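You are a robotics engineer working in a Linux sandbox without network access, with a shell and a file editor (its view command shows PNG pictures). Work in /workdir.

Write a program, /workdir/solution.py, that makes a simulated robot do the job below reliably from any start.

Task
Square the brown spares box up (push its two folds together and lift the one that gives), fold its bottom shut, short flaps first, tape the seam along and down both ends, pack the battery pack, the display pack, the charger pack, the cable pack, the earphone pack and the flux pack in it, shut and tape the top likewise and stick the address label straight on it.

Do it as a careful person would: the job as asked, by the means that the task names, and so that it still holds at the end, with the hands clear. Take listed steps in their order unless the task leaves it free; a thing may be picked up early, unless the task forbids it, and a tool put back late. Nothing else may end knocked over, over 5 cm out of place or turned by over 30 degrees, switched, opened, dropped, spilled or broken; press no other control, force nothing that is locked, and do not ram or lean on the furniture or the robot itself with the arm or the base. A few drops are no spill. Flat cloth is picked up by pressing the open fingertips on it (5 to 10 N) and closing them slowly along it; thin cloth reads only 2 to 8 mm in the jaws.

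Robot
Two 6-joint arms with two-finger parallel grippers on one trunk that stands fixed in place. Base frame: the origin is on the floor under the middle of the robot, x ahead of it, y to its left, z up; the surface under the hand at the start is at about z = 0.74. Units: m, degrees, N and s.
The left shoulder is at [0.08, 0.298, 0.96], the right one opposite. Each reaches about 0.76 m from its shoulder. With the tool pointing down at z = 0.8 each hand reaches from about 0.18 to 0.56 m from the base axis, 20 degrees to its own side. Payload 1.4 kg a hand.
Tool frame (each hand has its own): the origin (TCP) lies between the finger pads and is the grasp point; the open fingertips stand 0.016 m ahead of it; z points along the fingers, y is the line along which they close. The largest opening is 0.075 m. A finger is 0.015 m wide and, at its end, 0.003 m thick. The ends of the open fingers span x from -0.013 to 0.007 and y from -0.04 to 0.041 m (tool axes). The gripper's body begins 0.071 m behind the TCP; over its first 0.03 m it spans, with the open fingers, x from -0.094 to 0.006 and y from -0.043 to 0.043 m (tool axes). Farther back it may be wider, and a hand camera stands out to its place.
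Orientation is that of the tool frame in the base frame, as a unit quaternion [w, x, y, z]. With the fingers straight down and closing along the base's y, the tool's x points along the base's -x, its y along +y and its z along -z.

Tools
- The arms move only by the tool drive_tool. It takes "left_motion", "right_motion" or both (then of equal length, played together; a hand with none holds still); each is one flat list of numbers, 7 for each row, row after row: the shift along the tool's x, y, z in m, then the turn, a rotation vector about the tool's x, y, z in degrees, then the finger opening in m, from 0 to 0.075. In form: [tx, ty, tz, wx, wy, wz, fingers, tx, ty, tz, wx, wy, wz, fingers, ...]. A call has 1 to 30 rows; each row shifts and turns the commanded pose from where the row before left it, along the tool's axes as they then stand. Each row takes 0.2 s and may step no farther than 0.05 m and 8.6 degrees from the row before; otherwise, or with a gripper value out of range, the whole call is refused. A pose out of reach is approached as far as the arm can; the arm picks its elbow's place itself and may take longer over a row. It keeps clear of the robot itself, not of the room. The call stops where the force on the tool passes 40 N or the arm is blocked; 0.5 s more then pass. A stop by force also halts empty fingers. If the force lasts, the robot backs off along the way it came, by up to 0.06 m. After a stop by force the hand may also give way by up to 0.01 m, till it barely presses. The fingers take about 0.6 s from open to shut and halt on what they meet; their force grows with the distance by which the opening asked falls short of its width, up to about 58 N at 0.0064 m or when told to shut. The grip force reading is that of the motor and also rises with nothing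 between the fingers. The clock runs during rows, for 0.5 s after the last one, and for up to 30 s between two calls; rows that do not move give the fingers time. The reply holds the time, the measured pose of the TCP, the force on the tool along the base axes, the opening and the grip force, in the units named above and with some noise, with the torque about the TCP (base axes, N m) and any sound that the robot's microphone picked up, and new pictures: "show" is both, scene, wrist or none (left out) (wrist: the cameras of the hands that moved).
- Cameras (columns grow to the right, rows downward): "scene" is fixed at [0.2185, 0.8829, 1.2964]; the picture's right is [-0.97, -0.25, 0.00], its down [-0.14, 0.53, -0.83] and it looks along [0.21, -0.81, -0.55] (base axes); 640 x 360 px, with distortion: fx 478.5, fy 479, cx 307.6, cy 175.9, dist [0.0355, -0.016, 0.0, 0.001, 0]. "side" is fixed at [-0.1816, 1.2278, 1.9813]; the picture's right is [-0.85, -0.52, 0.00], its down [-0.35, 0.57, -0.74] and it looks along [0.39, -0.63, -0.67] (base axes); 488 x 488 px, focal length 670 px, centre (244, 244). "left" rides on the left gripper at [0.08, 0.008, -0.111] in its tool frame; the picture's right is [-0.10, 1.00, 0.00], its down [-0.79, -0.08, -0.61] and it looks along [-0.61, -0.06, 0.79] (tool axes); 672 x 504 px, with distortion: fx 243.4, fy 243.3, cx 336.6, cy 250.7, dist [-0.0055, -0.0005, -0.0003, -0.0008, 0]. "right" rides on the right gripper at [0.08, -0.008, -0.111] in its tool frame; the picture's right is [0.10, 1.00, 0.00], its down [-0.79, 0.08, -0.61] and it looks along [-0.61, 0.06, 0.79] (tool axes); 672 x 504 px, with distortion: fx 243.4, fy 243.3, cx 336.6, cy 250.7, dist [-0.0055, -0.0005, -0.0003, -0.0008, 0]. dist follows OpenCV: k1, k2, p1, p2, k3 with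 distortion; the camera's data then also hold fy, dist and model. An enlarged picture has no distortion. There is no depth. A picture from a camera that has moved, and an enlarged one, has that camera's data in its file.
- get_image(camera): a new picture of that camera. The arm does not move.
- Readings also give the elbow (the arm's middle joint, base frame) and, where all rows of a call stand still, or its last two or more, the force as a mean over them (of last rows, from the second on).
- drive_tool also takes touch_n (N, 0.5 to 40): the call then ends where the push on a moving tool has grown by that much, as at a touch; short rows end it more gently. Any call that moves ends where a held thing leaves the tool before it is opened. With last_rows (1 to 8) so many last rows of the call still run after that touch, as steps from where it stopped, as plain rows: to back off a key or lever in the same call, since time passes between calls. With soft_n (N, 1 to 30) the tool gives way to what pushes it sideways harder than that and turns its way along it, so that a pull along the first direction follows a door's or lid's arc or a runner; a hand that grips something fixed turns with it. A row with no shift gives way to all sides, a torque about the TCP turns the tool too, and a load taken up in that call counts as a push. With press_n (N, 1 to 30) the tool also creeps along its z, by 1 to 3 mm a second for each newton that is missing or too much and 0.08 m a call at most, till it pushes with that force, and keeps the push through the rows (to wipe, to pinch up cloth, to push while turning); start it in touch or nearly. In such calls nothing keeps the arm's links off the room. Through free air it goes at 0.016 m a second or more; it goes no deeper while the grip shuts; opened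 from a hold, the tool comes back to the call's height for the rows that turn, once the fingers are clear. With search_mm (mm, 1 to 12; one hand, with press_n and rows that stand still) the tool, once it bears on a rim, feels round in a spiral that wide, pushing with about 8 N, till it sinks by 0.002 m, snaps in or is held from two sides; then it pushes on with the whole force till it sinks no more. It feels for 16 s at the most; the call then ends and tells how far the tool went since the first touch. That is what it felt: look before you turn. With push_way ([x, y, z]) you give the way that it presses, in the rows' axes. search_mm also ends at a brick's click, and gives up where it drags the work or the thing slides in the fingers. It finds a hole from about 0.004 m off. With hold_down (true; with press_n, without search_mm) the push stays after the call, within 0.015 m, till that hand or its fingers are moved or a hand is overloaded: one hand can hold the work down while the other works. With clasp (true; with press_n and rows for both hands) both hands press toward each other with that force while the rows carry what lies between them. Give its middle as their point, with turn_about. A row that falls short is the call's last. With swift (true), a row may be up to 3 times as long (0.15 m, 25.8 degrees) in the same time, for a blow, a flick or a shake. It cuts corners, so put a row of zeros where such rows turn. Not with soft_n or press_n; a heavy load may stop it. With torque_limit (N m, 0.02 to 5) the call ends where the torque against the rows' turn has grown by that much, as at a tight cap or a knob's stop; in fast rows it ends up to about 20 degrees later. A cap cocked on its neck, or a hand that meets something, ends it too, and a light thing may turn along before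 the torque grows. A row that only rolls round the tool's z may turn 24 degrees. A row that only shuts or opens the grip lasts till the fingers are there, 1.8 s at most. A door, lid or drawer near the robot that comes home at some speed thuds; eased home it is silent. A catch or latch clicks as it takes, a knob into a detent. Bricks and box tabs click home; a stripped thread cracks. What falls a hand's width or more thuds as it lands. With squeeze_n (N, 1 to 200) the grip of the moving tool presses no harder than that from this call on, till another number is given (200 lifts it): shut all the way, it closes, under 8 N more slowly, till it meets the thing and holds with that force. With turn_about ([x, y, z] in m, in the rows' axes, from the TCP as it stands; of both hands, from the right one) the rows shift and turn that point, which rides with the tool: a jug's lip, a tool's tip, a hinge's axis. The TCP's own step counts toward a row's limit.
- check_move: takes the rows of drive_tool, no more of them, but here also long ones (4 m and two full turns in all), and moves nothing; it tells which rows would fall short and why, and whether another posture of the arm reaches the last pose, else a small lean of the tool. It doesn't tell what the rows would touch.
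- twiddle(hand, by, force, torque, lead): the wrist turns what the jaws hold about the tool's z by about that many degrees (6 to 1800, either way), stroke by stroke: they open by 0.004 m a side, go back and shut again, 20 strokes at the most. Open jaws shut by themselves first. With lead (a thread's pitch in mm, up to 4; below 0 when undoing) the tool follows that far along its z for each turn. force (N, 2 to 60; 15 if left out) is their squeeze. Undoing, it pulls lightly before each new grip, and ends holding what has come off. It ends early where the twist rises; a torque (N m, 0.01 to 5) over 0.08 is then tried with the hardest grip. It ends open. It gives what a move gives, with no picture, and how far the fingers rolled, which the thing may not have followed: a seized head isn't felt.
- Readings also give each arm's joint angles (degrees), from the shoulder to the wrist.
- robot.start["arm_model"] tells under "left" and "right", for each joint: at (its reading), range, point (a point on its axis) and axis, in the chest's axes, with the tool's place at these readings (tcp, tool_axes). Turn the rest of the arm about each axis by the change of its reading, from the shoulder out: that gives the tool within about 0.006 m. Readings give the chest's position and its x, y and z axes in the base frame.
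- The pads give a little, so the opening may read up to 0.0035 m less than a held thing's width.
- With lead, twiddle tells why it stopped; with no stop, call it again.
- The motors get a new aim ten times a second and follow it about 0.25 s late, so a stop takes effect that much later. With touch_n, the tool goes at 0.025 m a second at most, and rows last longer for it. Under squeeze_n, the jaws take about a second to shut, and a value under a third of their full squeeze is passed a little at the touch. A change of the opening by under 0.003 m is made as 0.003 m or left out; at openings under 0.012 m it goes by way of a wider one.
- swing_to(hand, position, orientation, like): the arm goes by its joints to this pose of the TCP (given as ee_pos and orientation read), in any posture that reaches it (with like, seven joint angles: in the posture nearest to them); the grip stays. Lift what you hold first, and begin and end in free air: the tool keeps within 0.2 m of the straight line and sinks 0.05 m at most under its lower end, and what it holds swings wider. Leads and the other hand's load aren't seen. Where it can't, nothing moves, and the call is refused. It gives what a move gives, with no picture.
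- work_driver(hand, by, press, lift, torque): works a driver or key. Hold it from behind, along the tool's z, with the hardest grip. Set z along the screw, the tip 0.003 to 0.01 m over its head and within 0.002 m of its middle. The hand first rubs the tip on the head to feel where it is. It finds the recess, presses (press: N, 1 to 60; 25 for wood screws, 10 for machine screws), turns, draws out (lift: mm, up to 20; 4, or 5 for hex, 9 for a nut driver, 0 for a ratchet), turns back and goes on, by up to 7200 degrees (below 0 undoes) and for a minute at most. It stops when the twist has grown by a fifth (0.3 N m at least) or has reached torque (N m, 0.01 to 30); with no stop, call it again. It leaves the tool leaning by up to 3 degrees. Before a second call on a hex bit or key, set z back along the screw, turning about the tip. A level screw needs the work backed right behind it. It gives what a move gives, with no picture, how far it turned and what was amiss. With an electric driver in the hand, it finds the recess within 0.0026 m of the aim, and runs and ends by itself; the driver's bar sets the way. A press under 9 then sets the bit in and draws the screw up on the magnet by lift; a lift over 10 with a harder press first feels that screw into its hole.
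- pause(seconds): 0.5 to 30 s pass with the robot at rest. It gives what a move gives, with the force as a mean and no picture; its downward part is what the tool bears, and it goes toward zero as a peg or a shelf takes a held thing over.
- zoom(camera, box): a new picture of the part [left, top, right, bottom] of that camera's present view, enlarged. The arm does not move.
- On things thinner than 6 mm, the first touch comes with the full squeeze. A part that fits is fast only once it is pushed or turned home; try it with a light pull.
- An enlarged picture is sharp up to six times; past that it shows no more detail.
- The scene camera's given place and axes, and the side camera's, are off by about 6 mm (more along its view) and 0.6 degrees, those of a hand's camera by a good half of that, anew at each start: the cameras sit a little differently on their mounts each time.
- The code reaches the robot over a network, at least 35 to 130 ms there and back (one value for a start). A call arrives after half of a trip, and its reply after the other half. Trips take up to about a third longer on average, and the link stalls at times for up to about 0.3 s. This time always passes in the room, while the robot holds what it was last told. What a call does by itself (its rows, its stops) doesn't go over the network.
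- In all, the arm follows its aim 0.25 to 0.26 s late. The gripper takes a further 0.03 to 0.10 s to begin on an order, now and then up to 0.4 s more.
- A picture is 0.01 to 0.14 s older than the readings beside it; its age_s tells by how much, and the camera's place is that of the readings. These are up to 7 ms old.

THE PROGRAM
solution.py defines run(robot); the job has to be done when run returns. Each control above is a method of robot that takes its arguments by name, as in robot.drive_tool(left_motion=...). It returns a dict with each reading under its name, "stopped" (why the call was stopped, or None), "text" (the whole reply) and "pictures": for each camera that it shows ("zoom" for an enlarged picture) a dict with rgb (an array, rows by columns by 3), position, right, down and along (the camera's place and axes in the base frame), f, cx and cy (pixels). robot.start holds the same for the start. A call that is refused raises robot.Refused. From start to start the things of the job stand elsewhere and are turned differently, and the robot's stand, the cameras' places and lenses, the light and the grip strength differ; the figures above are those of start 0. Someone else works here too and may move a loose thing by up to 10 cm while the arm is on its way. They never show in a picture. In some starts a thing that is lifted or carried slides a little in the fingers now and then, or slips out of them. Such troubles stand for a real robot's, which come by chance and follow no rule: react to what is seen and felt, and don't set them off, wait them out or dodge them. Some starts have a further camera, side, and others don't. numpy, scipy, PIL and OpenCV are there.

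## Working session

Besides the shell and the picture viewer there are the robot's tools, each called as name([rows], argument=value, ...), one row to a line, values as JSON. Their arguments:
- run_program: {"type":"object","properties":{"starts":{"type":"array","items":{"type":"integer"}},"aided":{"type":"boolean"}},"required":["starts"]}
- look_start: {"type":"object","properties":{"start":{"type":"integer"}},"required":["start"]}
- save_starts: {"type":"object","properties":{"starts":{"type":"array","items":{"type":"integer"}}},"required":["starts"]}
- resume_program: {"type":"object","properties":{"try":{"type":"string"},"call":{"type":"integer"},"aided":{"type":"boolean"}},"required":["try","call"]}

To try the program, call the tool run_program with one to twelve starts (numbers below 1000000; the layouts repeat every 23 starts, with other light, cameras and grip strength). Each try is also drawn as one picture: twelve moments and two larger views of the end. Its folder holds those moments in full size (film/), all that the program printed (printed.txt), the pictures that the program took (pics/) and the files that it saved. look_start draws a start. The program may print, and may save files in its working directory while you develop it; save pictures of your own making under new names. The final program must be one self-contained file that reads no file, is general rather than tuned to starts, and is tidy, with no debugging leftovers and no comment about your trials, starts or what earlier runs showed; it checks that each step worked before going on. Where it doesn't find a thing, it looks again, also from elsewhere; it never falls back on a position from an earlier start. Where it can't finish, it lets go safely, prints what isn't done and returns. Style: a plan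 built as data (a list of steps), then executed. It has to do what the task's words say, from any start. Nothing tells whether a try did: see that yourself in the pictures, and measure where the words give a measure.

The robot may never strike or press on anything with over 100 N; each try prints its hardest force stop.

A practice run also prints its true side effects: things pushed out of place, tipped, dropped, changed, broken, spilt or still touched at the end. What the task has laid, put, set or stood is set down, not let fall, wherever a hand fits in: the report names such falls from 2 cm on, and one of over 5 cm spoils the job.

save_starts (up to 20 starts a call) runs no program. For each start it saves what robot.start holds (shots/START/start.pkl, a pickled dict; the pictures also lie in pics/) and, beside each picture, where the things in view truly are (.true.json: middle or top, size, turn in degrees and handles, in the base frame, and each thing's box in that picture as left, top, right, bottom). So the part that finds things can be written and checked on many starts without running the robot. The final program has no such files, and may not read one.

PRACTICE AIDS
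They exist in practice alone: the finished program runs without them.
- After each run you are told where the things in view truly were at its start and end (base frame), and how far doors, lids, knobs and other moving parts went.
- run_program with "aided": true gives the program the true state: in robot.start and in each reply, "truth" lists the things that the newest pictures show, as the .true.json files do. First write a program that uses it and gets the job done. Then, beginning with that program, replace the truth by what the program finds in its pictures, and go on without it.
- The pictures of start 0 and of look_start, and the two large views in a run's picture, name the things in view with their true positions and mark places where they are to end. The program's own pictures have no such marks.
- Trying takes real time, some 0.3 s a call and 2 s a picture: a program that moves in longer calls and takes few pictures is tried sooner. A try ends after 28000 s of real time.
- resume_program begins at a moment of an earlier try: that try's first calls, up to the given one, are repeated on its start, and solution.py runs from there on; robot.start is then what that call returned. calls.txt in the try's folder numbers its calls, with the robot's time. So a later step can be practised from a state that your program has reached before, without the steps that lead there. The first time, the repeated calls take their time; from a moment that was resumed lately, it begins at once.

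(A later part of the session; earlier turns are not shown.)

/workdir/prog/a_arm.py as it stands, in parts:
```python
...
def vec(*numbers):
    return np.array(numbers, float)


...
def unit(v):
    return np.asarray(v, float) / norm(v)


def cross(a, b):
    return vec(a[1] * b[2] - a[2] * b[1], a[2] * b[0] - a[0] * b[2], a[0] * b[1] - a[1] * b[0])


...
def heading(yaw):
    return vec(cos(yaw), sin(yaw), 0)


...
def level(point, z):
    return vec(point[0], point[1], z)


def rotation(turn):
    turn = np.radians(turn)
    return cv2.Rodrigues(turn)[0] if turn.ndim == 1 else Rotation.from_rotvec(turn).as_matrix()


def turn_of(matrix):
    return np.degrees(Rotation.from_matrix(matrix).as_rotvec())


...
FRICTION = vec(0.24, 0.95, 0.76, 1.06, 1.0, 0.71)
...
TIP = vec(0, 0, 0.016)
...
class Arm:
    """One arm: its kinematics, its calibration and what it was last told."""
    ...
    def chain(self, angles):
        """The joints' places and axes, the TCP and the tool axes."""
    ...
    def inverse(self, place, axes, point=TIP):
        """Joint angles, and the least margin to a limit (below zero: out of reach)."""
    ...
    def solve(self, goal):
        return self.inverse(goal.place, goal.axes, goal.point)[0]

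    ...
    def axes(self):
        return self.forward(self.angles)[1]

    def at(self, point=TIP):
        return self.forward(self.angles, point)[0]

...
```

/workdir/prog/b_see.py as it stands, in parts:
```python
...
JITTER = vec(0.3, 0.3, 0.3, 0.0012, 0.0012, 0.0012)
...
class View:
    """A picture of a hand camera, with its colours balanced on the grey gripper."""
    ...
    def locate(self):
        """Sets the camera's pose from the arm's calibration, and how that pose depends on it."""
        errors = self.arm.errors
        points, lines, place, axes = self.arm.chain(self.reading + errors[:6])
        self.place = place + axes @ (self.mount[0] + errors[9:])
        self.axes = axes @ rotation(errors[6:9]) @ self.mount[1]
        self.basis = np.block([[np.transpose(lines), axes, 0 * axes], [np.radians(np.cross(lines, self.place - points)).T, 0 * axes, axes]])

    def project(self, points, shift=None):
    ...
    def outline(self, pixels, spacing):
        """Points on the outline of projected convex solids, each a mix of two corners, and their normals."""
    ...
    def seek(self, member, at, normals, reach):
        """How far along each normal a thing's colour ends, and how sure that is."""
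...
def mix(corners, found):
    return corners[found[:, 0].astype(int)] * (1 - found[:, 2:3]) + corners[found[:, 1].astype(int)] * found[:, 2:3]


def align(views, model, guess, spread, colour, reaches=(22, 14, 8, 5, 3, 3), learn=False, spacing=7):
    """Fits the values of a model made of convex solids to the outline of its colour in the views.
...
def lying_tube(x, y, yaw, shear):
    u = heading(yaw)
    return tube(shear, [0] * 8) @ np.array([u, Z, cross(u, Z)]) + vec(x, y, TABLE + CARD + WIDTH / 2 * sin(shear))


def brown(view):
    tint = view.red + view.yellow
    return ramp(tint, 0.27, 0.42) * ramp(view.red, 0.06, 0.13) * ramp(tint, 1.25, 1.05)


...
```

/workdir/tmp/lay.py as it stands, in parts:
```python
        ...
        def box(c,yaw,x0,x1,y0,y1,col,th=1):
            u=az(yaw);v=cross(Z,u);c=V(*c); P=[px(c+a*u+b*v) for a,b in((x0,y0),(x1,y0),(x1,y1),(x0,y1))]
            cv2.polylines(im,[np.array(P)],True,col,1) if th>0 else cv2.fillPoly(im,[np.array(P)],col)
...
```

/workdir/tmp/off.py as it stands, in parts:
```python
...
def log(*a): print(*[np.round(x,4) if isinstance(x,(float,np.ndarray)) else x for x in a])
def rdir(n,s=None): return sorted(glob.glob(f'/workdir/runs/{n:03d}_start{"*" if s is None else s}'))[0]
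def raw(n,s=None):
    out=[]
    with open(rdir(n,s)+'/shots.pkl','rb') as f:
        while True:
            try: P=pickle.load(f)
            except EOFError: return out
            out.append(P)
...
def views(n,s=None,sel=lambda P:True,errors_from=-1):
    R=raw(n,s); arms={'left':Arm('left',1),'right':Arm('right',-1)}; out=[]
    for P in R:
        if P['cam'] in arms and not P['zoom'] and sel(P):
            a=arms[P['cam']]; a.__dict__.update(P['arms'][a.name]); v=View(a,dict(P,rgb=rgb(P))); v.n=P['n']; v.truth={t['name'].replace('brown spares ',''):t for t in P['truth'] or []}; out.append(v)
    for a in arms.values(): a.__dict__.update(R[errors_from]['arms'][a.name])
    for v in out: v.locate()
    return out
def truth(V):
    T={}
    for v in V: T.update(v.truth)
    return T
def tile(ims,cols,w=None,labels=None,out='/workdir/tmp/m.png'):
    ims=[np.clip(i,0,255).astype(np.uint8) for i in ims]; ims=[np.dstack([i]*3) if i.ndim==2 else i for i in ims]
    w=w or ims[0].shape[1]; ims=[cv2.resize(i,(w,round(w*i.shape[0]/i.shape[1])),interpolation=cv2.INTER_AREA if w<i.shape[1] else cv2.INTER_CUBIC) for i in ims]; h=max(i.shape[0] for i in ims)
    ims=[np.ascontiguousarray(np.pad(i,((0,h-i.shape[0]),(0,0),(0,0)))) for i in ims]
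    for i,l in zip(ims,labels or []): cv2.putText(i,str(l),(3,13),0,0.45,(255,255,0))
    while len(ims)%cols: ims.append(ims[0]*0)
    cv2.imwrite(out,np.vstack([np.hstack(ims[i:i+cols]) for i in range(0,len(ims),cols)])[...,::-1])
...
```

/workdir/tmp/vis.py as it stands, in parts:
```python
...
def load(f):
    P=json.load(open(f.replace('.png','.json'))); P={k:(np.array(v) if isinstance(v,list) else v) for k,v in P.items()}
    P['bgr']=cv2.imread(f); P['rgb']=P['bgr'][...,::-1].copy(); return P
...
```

View /workdir/tmp/m.png

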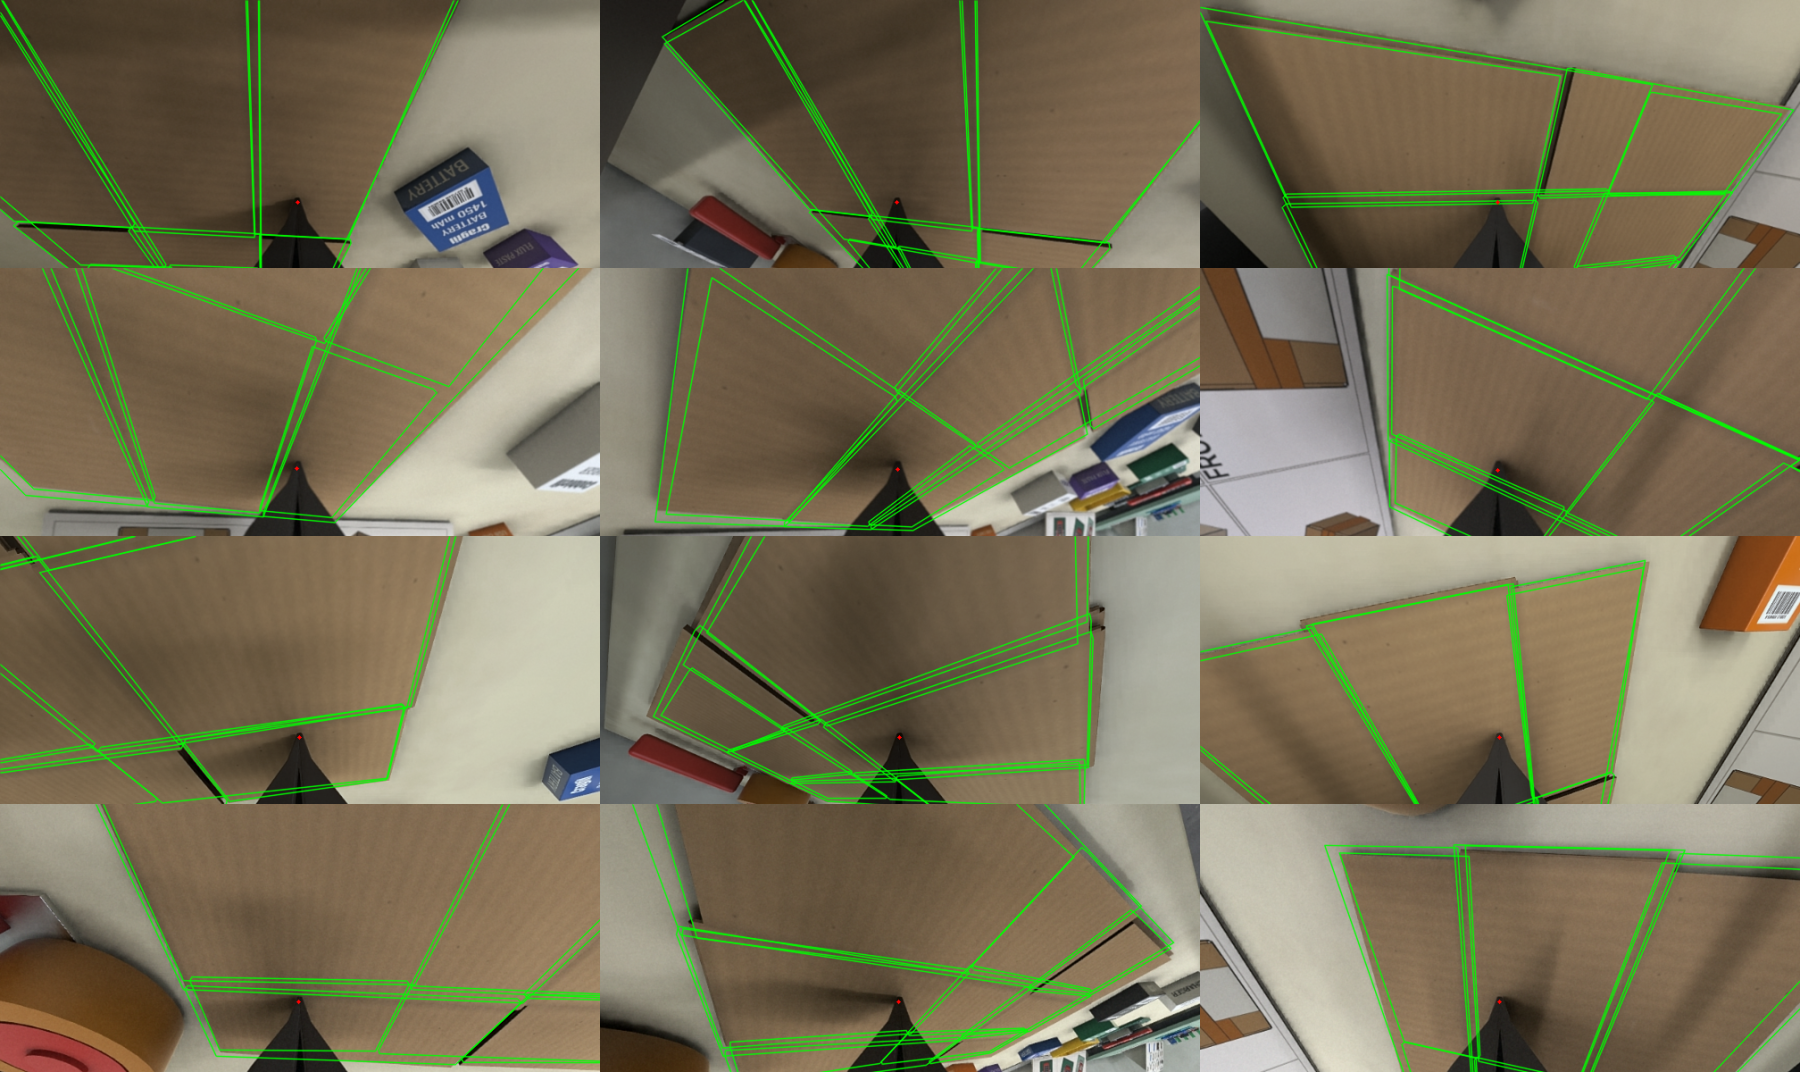

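```bash
cd /workdir && cat > tmp/c3.py <<'E'
exec(open('/workdir/tmp/off.py').read())
def truebox(V):
    T=truth(V)
    if 'box' in T: t=T['box']; return (*(vec(*t['centre'])+0.075*heading(t['yaw']))[:2],t['yaw'],2)
def measure(run,s,N=30):
    """per view: true camera pose relative to the read one, and its information"""
    global JITTER
    V=views(run,s)[:N]; box=truebox(V); R=raw(run,s)
    est=[l for l in open(rdir(run,s)+'/log.txt') if 'fine' in l][0].split('([')[1].split(']')[0]; est=vec(*map(float,est.split()))
    J=JITTER; JITTER=vec(0.8,0.8,0.8,0.004,0.004,0.004)
    f=align(V,lying_tube,est,(1e-5,1e-5,1e-3,0.01),brown,(14,8,5,3,3,3)); JITTER=J
    G=rotation(Z*(box[2]-est[2])); out=[]; sol=lying_tube(*est); cs=np.concatenate(sol)
    for v,sh in zip(V,f.shifts):
        px=v.project(cs,sh); found=v.outline(np.split(px,len(sol)),7)
        if len(found)<20: continue
        off,sc=v.seek(brown(v),mix(px,found),found[:,3:],3); good=(sc>0.35)&(abs(off)<1.5)
        S=np.array([(mix(v.project(cs,sh+d)-px,found)*found[:,3:]).sum(1)/d.sum() for d in np.diag(J*1e-3)]).T[good]
        B=np.kron(np.eye(2),G); info=B@(S.T@S/4)@B.T
        place=G@(v.place+sh[3:]-level(est,0))+level(box,0); axes=G@rotation(sh[:3])@v.axes
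        P=[P for P in R if P['n']==v.n][0]; a=Arm(v.arm.name,v.arm.side); p0,A0=a.chain(v.reading)[2:]
        d=np.r_[turn_of(axes@(A0@v.mount[1]).T),place-p0-A0@v.mount[0]]
        out.append(dict(s=s,run=run,n=v.n,arm=a.name,q=v.reading,sent=P['arms'][a.name]['sent'],d=d,info=info,lens=p0+A0@v.mount[0],share=good.mean(),count=good.sum()))
    return out
if __name__=='__main__':
    M=[]
    for run,s,N in ((58,12,26),(58,7,26),(58,20,26),(59,20,30),(59,3,30)): M+=measure(run,s,N)
    pickle.dump(M,open('tmp/M.pkl','wb'))
    for m in M:
        if m['s']==20 and m['arm']=='right': print(m['run'],m['n'],m['q'].round(),(m['sent']-m['q']).round(1),(m['d']*(1,1,1,1000,1000,1000)).round(1),round(m['share'],2),m['count'])
E
python3 tmp/c3.py; sed -n 1,60p tmp/c2.py | cut -c1-220 | head -50
```

```text
58 6 [-20.   5.  76.  75.  64. -64.] [-1.2 -0.5  0.2 -1.5  1.  -3.6] [ 1.7  2.8 -1.  -4.1  0.6  1.8] 0.87 86
58 9 [-17. -23. 133.  26.  57. -66.] [ 0.3 -1.   1.1 -1.5 -0.6  0.5] [ 1.4  2.8 -1.  -5.2 -1.5 -3.5] 0.88 75
58 12 [ 31. -16. 116.  57.  67. -37.] [ 0.1  0.7 -1.1  0.6  0.7  0.6] [ -1.5   2.5  -1.1  -0.6 -10.    5.8] 0.88 99
58 16 [  8.  24.  77.  74.  48. -76.] [-0.2  1.1 -1.1  0.6 -1.3 -0.5] [-0.5  2.9 -0.9 -1.8 -8.1  3.9] 0.81 96
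58 19 [ -7.  -5. 128.  79.  43.  63.] [-0.3 -0.8  0.8  0.4 -1.3  1. ] [ 0.3  2.5 -0.5 13.5 -6.9  4.4] 0.8 91
58 22 [-22.  23.  72.  78.  47.  99.] [0. 0. 0. 0. 0. 0.] [ 1.7  2.8 -0.7  7.8 -9.6  2. ] 0.86 98
58 26 [ 15.   7. 108.  30.  59. -82.] [ 0.4 -0.5 -0.6  0.1  0.6  0.1] [ -0.6   3.2  -1.1  -2.2 -10.7  -4.1] 0.89 109
58 29 [ 25.  15.  58.  67.  83. -88.] [-0.2  3.2 -4.5  3.1  0.1 -0.2] [-0.8  2.7 -0.9 -0.2 -7.8 -3.6] 0.83 91
58 32 [ -5. -14. 124.  75.  45. -82.] [ 0.3 -0.1 -0.1  0.5 -1.7  1.7] [ 0.1  2.4 -0.8 -2.7 -6.1  5.5] 0.85 77
58 35 [ 34. -11. 115.  28.  87. -76.] [-0.1  1.8 -2.8  0.3  0.4  1.4] [-1.3  2.6 -0.8 -0.2 -8.8 -4.1] 0.9 120
58 38 [ 36. -13.  89.  64. 104.  82.] [-1.1  1.4 -3.9  2.6 -0.   1.3] [-1.2  2.9 -0.6  3.  -5.   0.4] 0.67 22
58 41 [ 52. -23. 137.  68. 135. -65.] [ 0.1  0.4 -1.   1.   0.2 -0.8] [-1.8  1.2 -0.8  2.8 -4.1  4.2] 0.95 61
58 44 [  38.   12.  109.   43.  137. -103.] [-0.4  1.4 -2.3  0.9  0.4 -0. ] [-1.2  2.1 -0.2  2.2 -3.  -0.6] 0.81 44
59 6 [-1. 11. 62. 78. 51. 99.] [-0.1 -0.8 -1.  -0.4 -1.3  0.6] [ 0.3  2.9 -0.6  5.5 -6.4  1. ] 0.91 115
59 10 [ 41. -13. 110.  72. 107. -99.] [ 0.3 -0.8  0.6 -0.6  1.3 -0.8] [-1.5  2.  -0.7  0.8 -6.9  1.3] 0.79 67
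59 13 [ 25.  20. 106.  40.  60. -48.] [-0.5  0.8 -0.9 -0.5 -1.2  0.5] [-1.6  2.5 -0.6  0.1 -8.3  7.3] 0.78 101
59 16 [ 22.  37.  69.  80.  52. -58.] [-0.4  1.7 -1.8  1.3 -1.1 -0.9] [-1.4  2.2 -0.7  3.4 -7.7  8.8] 0.88 123
59 19 [ 28. -18. 145.  16.  64. -28.] [ 0.2 -0.9  0.2 -0.3  0.9  0.5] [-1.4  2.5 -0.9 -2.3 -9.5  2.6] 0.92 108
59 22 [  0. -11. 123.  58.  43. -56.] [-0.4  0.7 -1.   1.  -1.3 -0.8] [ 0.   2.8 -0.7 -4.  -4.5  3.7] 0.87 90
59 25 [ 13. -20. 130.  65.  53.  98.] [-0.1 -0.4  0.5  0.8  0.7  0.1] [-0.7  2.4 -1.   7.6 -6.5  0.8] 0.84 102
59 28 [ 12.  39.  87.  62.  61. 101.] [-0.4  0.9 -0.8  0.4  1.   0.1] [-0.4  2.3 -0.6  7.9 -6.1  1.2] 0.79 90
59 32 [ 53. -12. 139.  27. 106. -28.] [-0.2 -0.9  0.7 -0.8  0.5 -1.2] [-2.1  1.8 -1.1  0.3 -8.4  4.2] 0.85 75
59 35 [ 11.  17. 125.  -5.  60. -86.] [-0.2  1.1 -1.1 -0.5 -1.2 -1.3] [-0.4  2.9 -0.7 -3.4 -8.  -3.5] 0.84 63
59 38 [ -0.  36.  83.  64.  44. -88.] [-0.4  1.3 -1.3  1.2 -1.1 -0.8] [-0.1  2.5 -0.7 -4.2 -5.1  4.1] 0.9 74
59 41 [ 53.  -4.  74.  82. 110. -46.] [ 0.5 -0.5 -0.5  0.8  1.7  1.1] [-2.2  1.7 -0.8  0.7 -5.8  2.6] 0.8 74
59 44 [ 36. -19. 147.  35. 129. -91.] [-0.3 -0.4  0.6 -1.   1.2 -0.6] [-1.2  1.7 -0.5  0.9 -4.   1.1] 0.86 56
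59 47 [  61.   -2.  104.   73.  132. -102.] [ 0.4  0.6 -0.9  1.   1.2 -0.5] [-2.1  0.9 -0.6  4.  -4.4 -0.3] 0.74 79
exec(open('/workdir/tmp/lay.py').read().split("if __name__")[0]); exec(open('/workdir/src/see0.py').read())
TIP=V(0,0,0.016)
S=[P for P in shots(11) if P['cam'] in SIDE]; t=truth(0)['box']; c=V(*t['centre'])+0.075*az(t['yaw']); D=[]
for P in S:
    h=P['cam']; w=View(P,P['g'][h])
    x,sh,q,n,sd=align([w],lying,[c[0],c[1],t['yaw'],2],V(1e-5,1e-5,1e-3,1e-3),brown,loose=V(3,3,3,.015,.015,.015),reaches=(24,20,14,8,4,3,3))
    D.append((h,P['q'][h],w.p,INFO[0][4:,4:],INFO[1][4:],P['aim'][h]))
def twist(a,p,cam): return np.concatenate([a,cross(a,cam-p)*np.pi/180])
def basis(h,q,cam,aim,parts):
    pts,axes,p,R=chain(h,q); J=[twist(a,o,cam) for a,o in zip(axes,pts)]; G=[]; sg=[]
    if 'o' in parts: G+=J; sg+=[2]*6
    if 'm' in parts: G+=[twist(a,cam,cam) for a in R.T]+[np.concatenate([[0,0,0],a]) for a in R.T]; sg+=[0.4]*3+[0.003]*3
    if 'g' in parts:
        tau=torques(h,q,V(-0.03,0,-0.1),-8*Z); tau[1]+=torques(h,q,R.T@(pts[2]-p),-15*Z)[1]
        G+=[j*x for j,x in zip(J[1:],tau[1:])]; sg+=[0.3,0.3,1,1,1]
    if 'b' in parts: G+=[j*np.clip((a-x)/b,-1,1) for j,a,x,b in zip(J,aim,q,(0.25,1,.8,1.1,1.1,.8))]; sg+=[0.5]*6
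    if 's' in parts: G+=[j*(x-x0)/60 for j,x,x0 in zip(J,q,(30,10,90,70,90,0))]; sg+=[1]*6
    if 't' in parts: G+=[twist(a,pts[0],cam) for a in(X,Y)]+[np.concatenate([[0,0,0],a]) for a in(X,Y,Z)]; sg+=[1,1]+[0.004]*3
    if 'x' in parts:
        for k in range(1,6):
            e=unit(cross(axes[k],axes[k-1] if abs(axes[k]@axes[k-1])<0.9 else pts[k]-pts[k-1])); G+=[twist(e,pts[k],cam),twist(cross(e,axes[k]),pts[k],cam)]; sg+=[0.7]*2
    return np.array(G).T*sg,np.array(sg)
for parts in ('','m','om','omg','omb','oms','omt','omx','omgb','omgs','omgt','omgx','omgstx','omgstxb'):
    out=f'{parts:8s}'
    for h in SIDE:
        d=[x for x in D if x[0]==h]; Gs=[basis(h,q,cam,aim,parts)[0] if parts else np.zeros((6,1)) for _,q,cam,_,_,aim in d]
        H=sum(G.T@x[3]@G for G,x in zip(Gs,d))+np.eye(Gs[0].shape[1]); z=np.linalg.solve(H,sum(G.T@x[4] for G,x in zip(Gs,d)))
        chi=[]
        for G,x in zip(Gs,d):
            Pm=np.diag(1/V(3,3,3,.015,.015,.015)**2); m=np.linalg.solve(x[3]+Pm,x[4]+Pm@G@z)-G@z; chi.append(m@x[3]@m)
        out+=f' {h} chi {np.mean(chi):7.1f} prior {z@z:5.1f}'
        if parts in('om','omg','omgb','omgs'): out+=' '+str((z*basis(h,*d[0][1:3],d[0][5],parts)[1]*np.where(basis(h,*d[0][1:3],d[0][5],parts)[1]<0.01,1000,1)).round(1))+'\n        '
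    print(out)
```

```bash
cd /workdir && cat > tmp/c4.py <<'E'
exec(open('/workdir/tmp/off.py').read())
M=pickle.load(open('tmp/M.pkl','rb')); ARM={'left':Arm('left',1),'right':Arm('right',-1)}
def twist(a,p,cam): return np.r_[a,np.radians(cross(a,cam-p))]
def gravity(a,q):
    pts,lines,p,R=a.chain(q); masses=[(1,(pts[1]+pts[2])/2,1.4),(2,(pts[2]+pts[3])/2,0.98),(3,pts[3]*0.3+pts[4]*0.7,0.46),(4,pts[4],0.35),(5,p+R@vec(-0.035,0,-0.1),0.6)]
    return np.array([sum(cross(c-pts[j],-9.81*m*Z)@lines[j] for k,c,m in masses if k>=j) for j in range(6)])
def basis(m,parts):
    a=ARM[m['arm']]; q=m['q']; cam=m['lens']; pts,axes,p,R=a.chain(q); J=[twist(x,o,cam) for x,o in zip(axes,pts)]; G=[]; sg=[]; tau=gravity(a,q)
    if 'o' in parts: G+=J; sg+=[1,1,1,2.5,2.5,3]
    if 'm' in parts: G+=[twist(x,cam,cam) for x in R.T]+[np.r_[0,0,0,x] for x in R.T]; sg+=[0.4]*3+[0.003]*3
    if 'g' in parts: G+=[j*x for j,x in zip(J[1:],tau[1:])]; sg+=[0.2,0.2,1,1,1]
    if 'G' in parts: G+=[j*np.tanh(x/0.05) for j,x in zip(J[1:],tau[1:])]; sg+=[0.5]*5
    if 'b' in parts: G+=[j*np.clip(d/b,-1,1) for j,d,b in zip(J,m['sent']-q,FRICTION)]; sg+=[0.4]*6
    if 's' in parts: G+=[j*(x-x0)/60 for j,x,x0 in zip(J,q,(30,10,90,70,90,0))]; sg+=[1]*6
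    if 't' in parts: G+=[twist(x,pts[0],cam) for x in(X,Y)]; sg+=[0.7,0.7]
    if 'T' in parts: G+=[np.r_[0,0,0,x] for x in(X,Y,Z)]; sg+=[0.005]*3
    if 'x' in parts:
        for k in range(1,6):
            e=unit(cross(axes[k],axes[k-1] if abs(axes[k]@axes[k-1])<0.9 else pts[k]-pts[k-1])); G+=[twist(e,pts[k],cam),twist(cross(e,axes[k]),pts[k],cam)]; sg+=[0.5]*2
    if 'l' in parts:
        for k in (1,2,3): G+=[np.r_[0,0,0,unit(pts[k+1]-pts[k])]]; sg+=[0.002]
    return np.array(G).T*sg,np.array(sg)
def fit(D,parts,jit=vec(0.05,0.05,0.05,.0007,.0007,.0007)):
    W=[np.linalg.inv(np.linalg.inv(m['info']+np.diag(1/vec(3,3,3,.02,.02,.02)**2))+np.diag(jit**2)) for m in D]; G=[basis(m,parts)[0] for m in D]
    H=sum(g.T@w@g for g,w in zip(G,W))+np.eye(G[0].shape[1]); z=np.linalg.solve(H,sum(g.T@w@m['d'] for g,w,m in zip(G,W,D)))
    r=[m['d']-g@z for g,m in zip(G,D)]
    return z,sum(x@w@x for x,w in zip(r,W))+z@z+np.linalg.slogdet(H)[1],np.array(r)
if __name__=='__main__':
  S=sorted({(m['s'],m['arm']) for m in M}); print(S)
  for parts in ('om','omg','omG','omb','oms','omt','omT','omtT','omx','oml','omgb','omgbt','omgbT','omgbtT','omgbtTs','omgbtTx','omgbtTG'):
    print(f'{parts:8s}',[round(fit([m for m in M if (m['s'],m['arm'])==k],parts)[1]) for k in S])
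  for k in S:
    D=[m for m in M if (m['s'],m['arm'])==k]; z=fit(D,'omgbtT')[0]; sg=basis(D[0],'omgbtT')[1]; v=(z*sg*np.where(sg<0.01,1000,1)).round(1)
    print(k,'o',v[:6],'m',v[6:12],'g',v[12:17],'b',v[17:23],'t',v[23:])
E
python3 tmp/c4.py
```

```text
[(3, 'left'), (3, 'right'), (7, 'left'), (7, 'right'), (12, 'left'), (12, 'right'), (20, 'left'), (20, 'right')]
om       [146, 660, 217, 203, 165, 344, 848, 709]
omg      [136, 449, 203, 171, 172, 328, 715, 587]
omG      [125, 653, 191, 169, 161, 315, 763, 593]
omb      [135, 541, 200, 188, 181, 230, 752, 647]
oms      [151, 469, 202, 172, 153, 326, 695, 622]
omt      [135, 602, 174, 195, 142, 325, 679, 466]
omT      [147, 191, 130, 192, 127, 351, 250, 363]
omtT     [135, 151, 125, 195, 123, 327, 256, 319]
omx      [158, 621, 198, 197, 171, 347, 699, 584]
oml      [140, 544, 192, 187, 165, 342, 716, 607]
omgb     [128, 455, 205, 175, 186, 236, 693, 549]
omgbt    [129, 393, 181, 178, 153, 219, 569, 329]
omgbT    [135, 187, 147, 176, 140, 241, 215, 294]
omgbtT   [135, 158, 141, 179, 136, 219, 220, 247]
omgbtTs  [151, 172, 153, 183, 148, 220, 235, 255]
omgbtTx  [151, 170, 148, 183, 146, 199, 235, 251]
omgbtTG  [142, 161, 143, 178, 140, 213, 207, 245]
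(3, 'left') o [-0.2 -0.2  0.7 -0.6 -0.2  2. ] m [ 0.2 -0.1 -0.1 -3.7  1.9  4.2] g [ 0.  -0.   0.4  0.4  0.2] b [-0.2  0.1  0.1  0.   0.  -0.1] t [-0.  -0.5  0.5  0.3 -2.5]
(3, 'right') o [-0.2 -0.3  0.1 -4.3 -2.6  5.2] m [-0.5 -0.5  0.1 -4.8 -0.9 -1.6] g [0.1 0.1 0.4 0.4 0.2] b [-0.1 -0.   0.   0.1 -0.1 -0. ] t [ -0.5  -0.7 -12.8  -9.4   1.3]
(7, 'left') o [ 0.6  0.4  0.2 -2.9  1.7  0.8] m [ 0.3  0.   0.  -2.7 -1.6 -1.5] g [-0.  -0.   0.1  0.4  0.3] b [-0.2 -0.  -0.1 -0.1 -0.1 -0. ] t [-0.5 -0.3 -8.7  0.9 -0.9]
(7, 'right') o [ 0.5 -1.  -0.1 -0.7  1.2 -2.2] m [-0.1  0.3 -0.   0.3  0.3  0.2] g [ 0.1  0.1  0.5  0.9 -0.6] b [-0.1 -0.1 -0.  -0.  -0.2 -0.1] t [-0.1 -0.3 -1.7  2.   2.6]
(12, 'left') o [ 0.   0.1 -0.2 -0.1  0.9 -1.1] m [ 0.4 -0.1 -0.   1.2  1.3 -0.3] g [0.1 0.1 0.3 0.3 0.2] b [-0.2 -0.1 -0.  -0.  -0.1 -0. ] t [-0.2 -0.8  4.2 -3.7 -2.2]
(12, 'right') o [ 0.2  0.3 -1.3 -0.2  0.2 -2.2] m [-0.1 -0.2 -0.1  8.4  0.2 -9.2] g [-0.   0.1 -0.1  0.8 -0.9] b [-0.2  0.2 -0.2 -0.5 -0.2 -0.3] t [-0.4 -0.8 -1.9 -1.3 -4.2]
(20, 'left') o [-0.   0.2 -0.1 -3.7 -0.8  0.4] m [-0.2 -0.2 -0.1 -0.9  2.1  1.5] g [0.  0.  0.6 1.1 0.5] b [-0.1  0.1 -0.1 -0.1 -0.  -0.1] t [  0.   -0.2 -13.3   2.1   2.1]
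(20, 'right') o [-0.5  0.2  0.   2.5 -0.3  0.6] m [ 0.1  0.2 -0.  -1.8  1.1 -5.1] g [0.  0.1 0.4 1.5 0.5] b [-0.2 -0.  -0.  -0.1 -0.  -0. ] t [ 0.2 -0.9  9.4 -1.2 -2.7]
```

```bash
cd /workdir && cat > tmp/t.py <<'E'
exec(open('/workdir/tmp/c4.py').read().split("if __name__")[0])
ims=[]
for s in (3,7,12,20):
  S=pickle.load(open(f'shots/{s}/start.pkl','rb'))
  for h in ('left','right'):
    a=Arm(h,1 if h=='left' else -1); a.reading=np.delete(vec(*S[h+'_joint angles']),2)
    w,*xyz=S[h+'_orientation']; a.reading=a.inverse(vec(*S[h+'_ee_pos']),Rotation.from_quat(xyz+[w]).as_matrix(),0*TIP)[0]
    v=View(a,S['pictures'][h]); D=[m for m in M if (m['s'],m['arm'])==(s,h)]; z=fit(D,'omgbtT')[0]*basis(D[0],'omgbtT')[1]
    im=cv2.resize(np.clip(v.rgb[190:270,240:440]*1.3,0,255).astype(np.uint8),None,fx=4,fy=4,interpolation=cv2.INTER_CUBIC)
    for col,e in (((255,0,0),0*z[6:12]),((0,255,0),z[6:12])):
        a.errors[6:]=e; v.locate()
        for y in (-0.039,0.039):
            p=v.project(a.at(vec(0.003,y,0.016))); cv2.circle(im,tuple(np.round((p-(240,190)+0.5)*4).astype(int)),3,col,-1)
    ims.append(im); print(s,h,v.mount[0].round(4),np.round(v.lens,3))
tile(ims,2)
E
python3 tmp/t.py
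```

```text
3 left [ 0.0813  0.0072 -0.1121] [243.4   243.3   336.6   250.7    -0.006  -0.     -0.     -0.001]
3 right [ 0.0815 -0.0065 -0.1113] [243.4   243.3   336.6   250.7    -0.006  -0.     -0.     -0.001]
7 left [ 0.0813  0.0079 -0.112 ] [243.4   243.3   336.6   250.7    -0.006  -0.     -0.     -0.001]
7 right [ 0.0812 -0.0065 -0.1113] [243.4   243.3   336.6   250.7    -0.006  -0.     -0.     -0.001]
12 left [ 0.0814  0.0077 -0.1126] [243.4   243.3   336.6   250.7    -0.006  -0.     -0.     -0.001]
12 right [ 0.0786 -0.0062 -0.1075] [243.4   243.3   336.6   250.7    -0.006  -0.     -0.     -0.001]
20 left [ 0.0812  0.0074 -0.1123] [243.4   243.3   336.6   250.7    -0.006  -0.     -0.     -0.001]
20 right [ 0.0811 -0.0068 -0.1113] [243.4   243.3   336.6   250.7    -0.006  -0.     -0.     -0.001]
```

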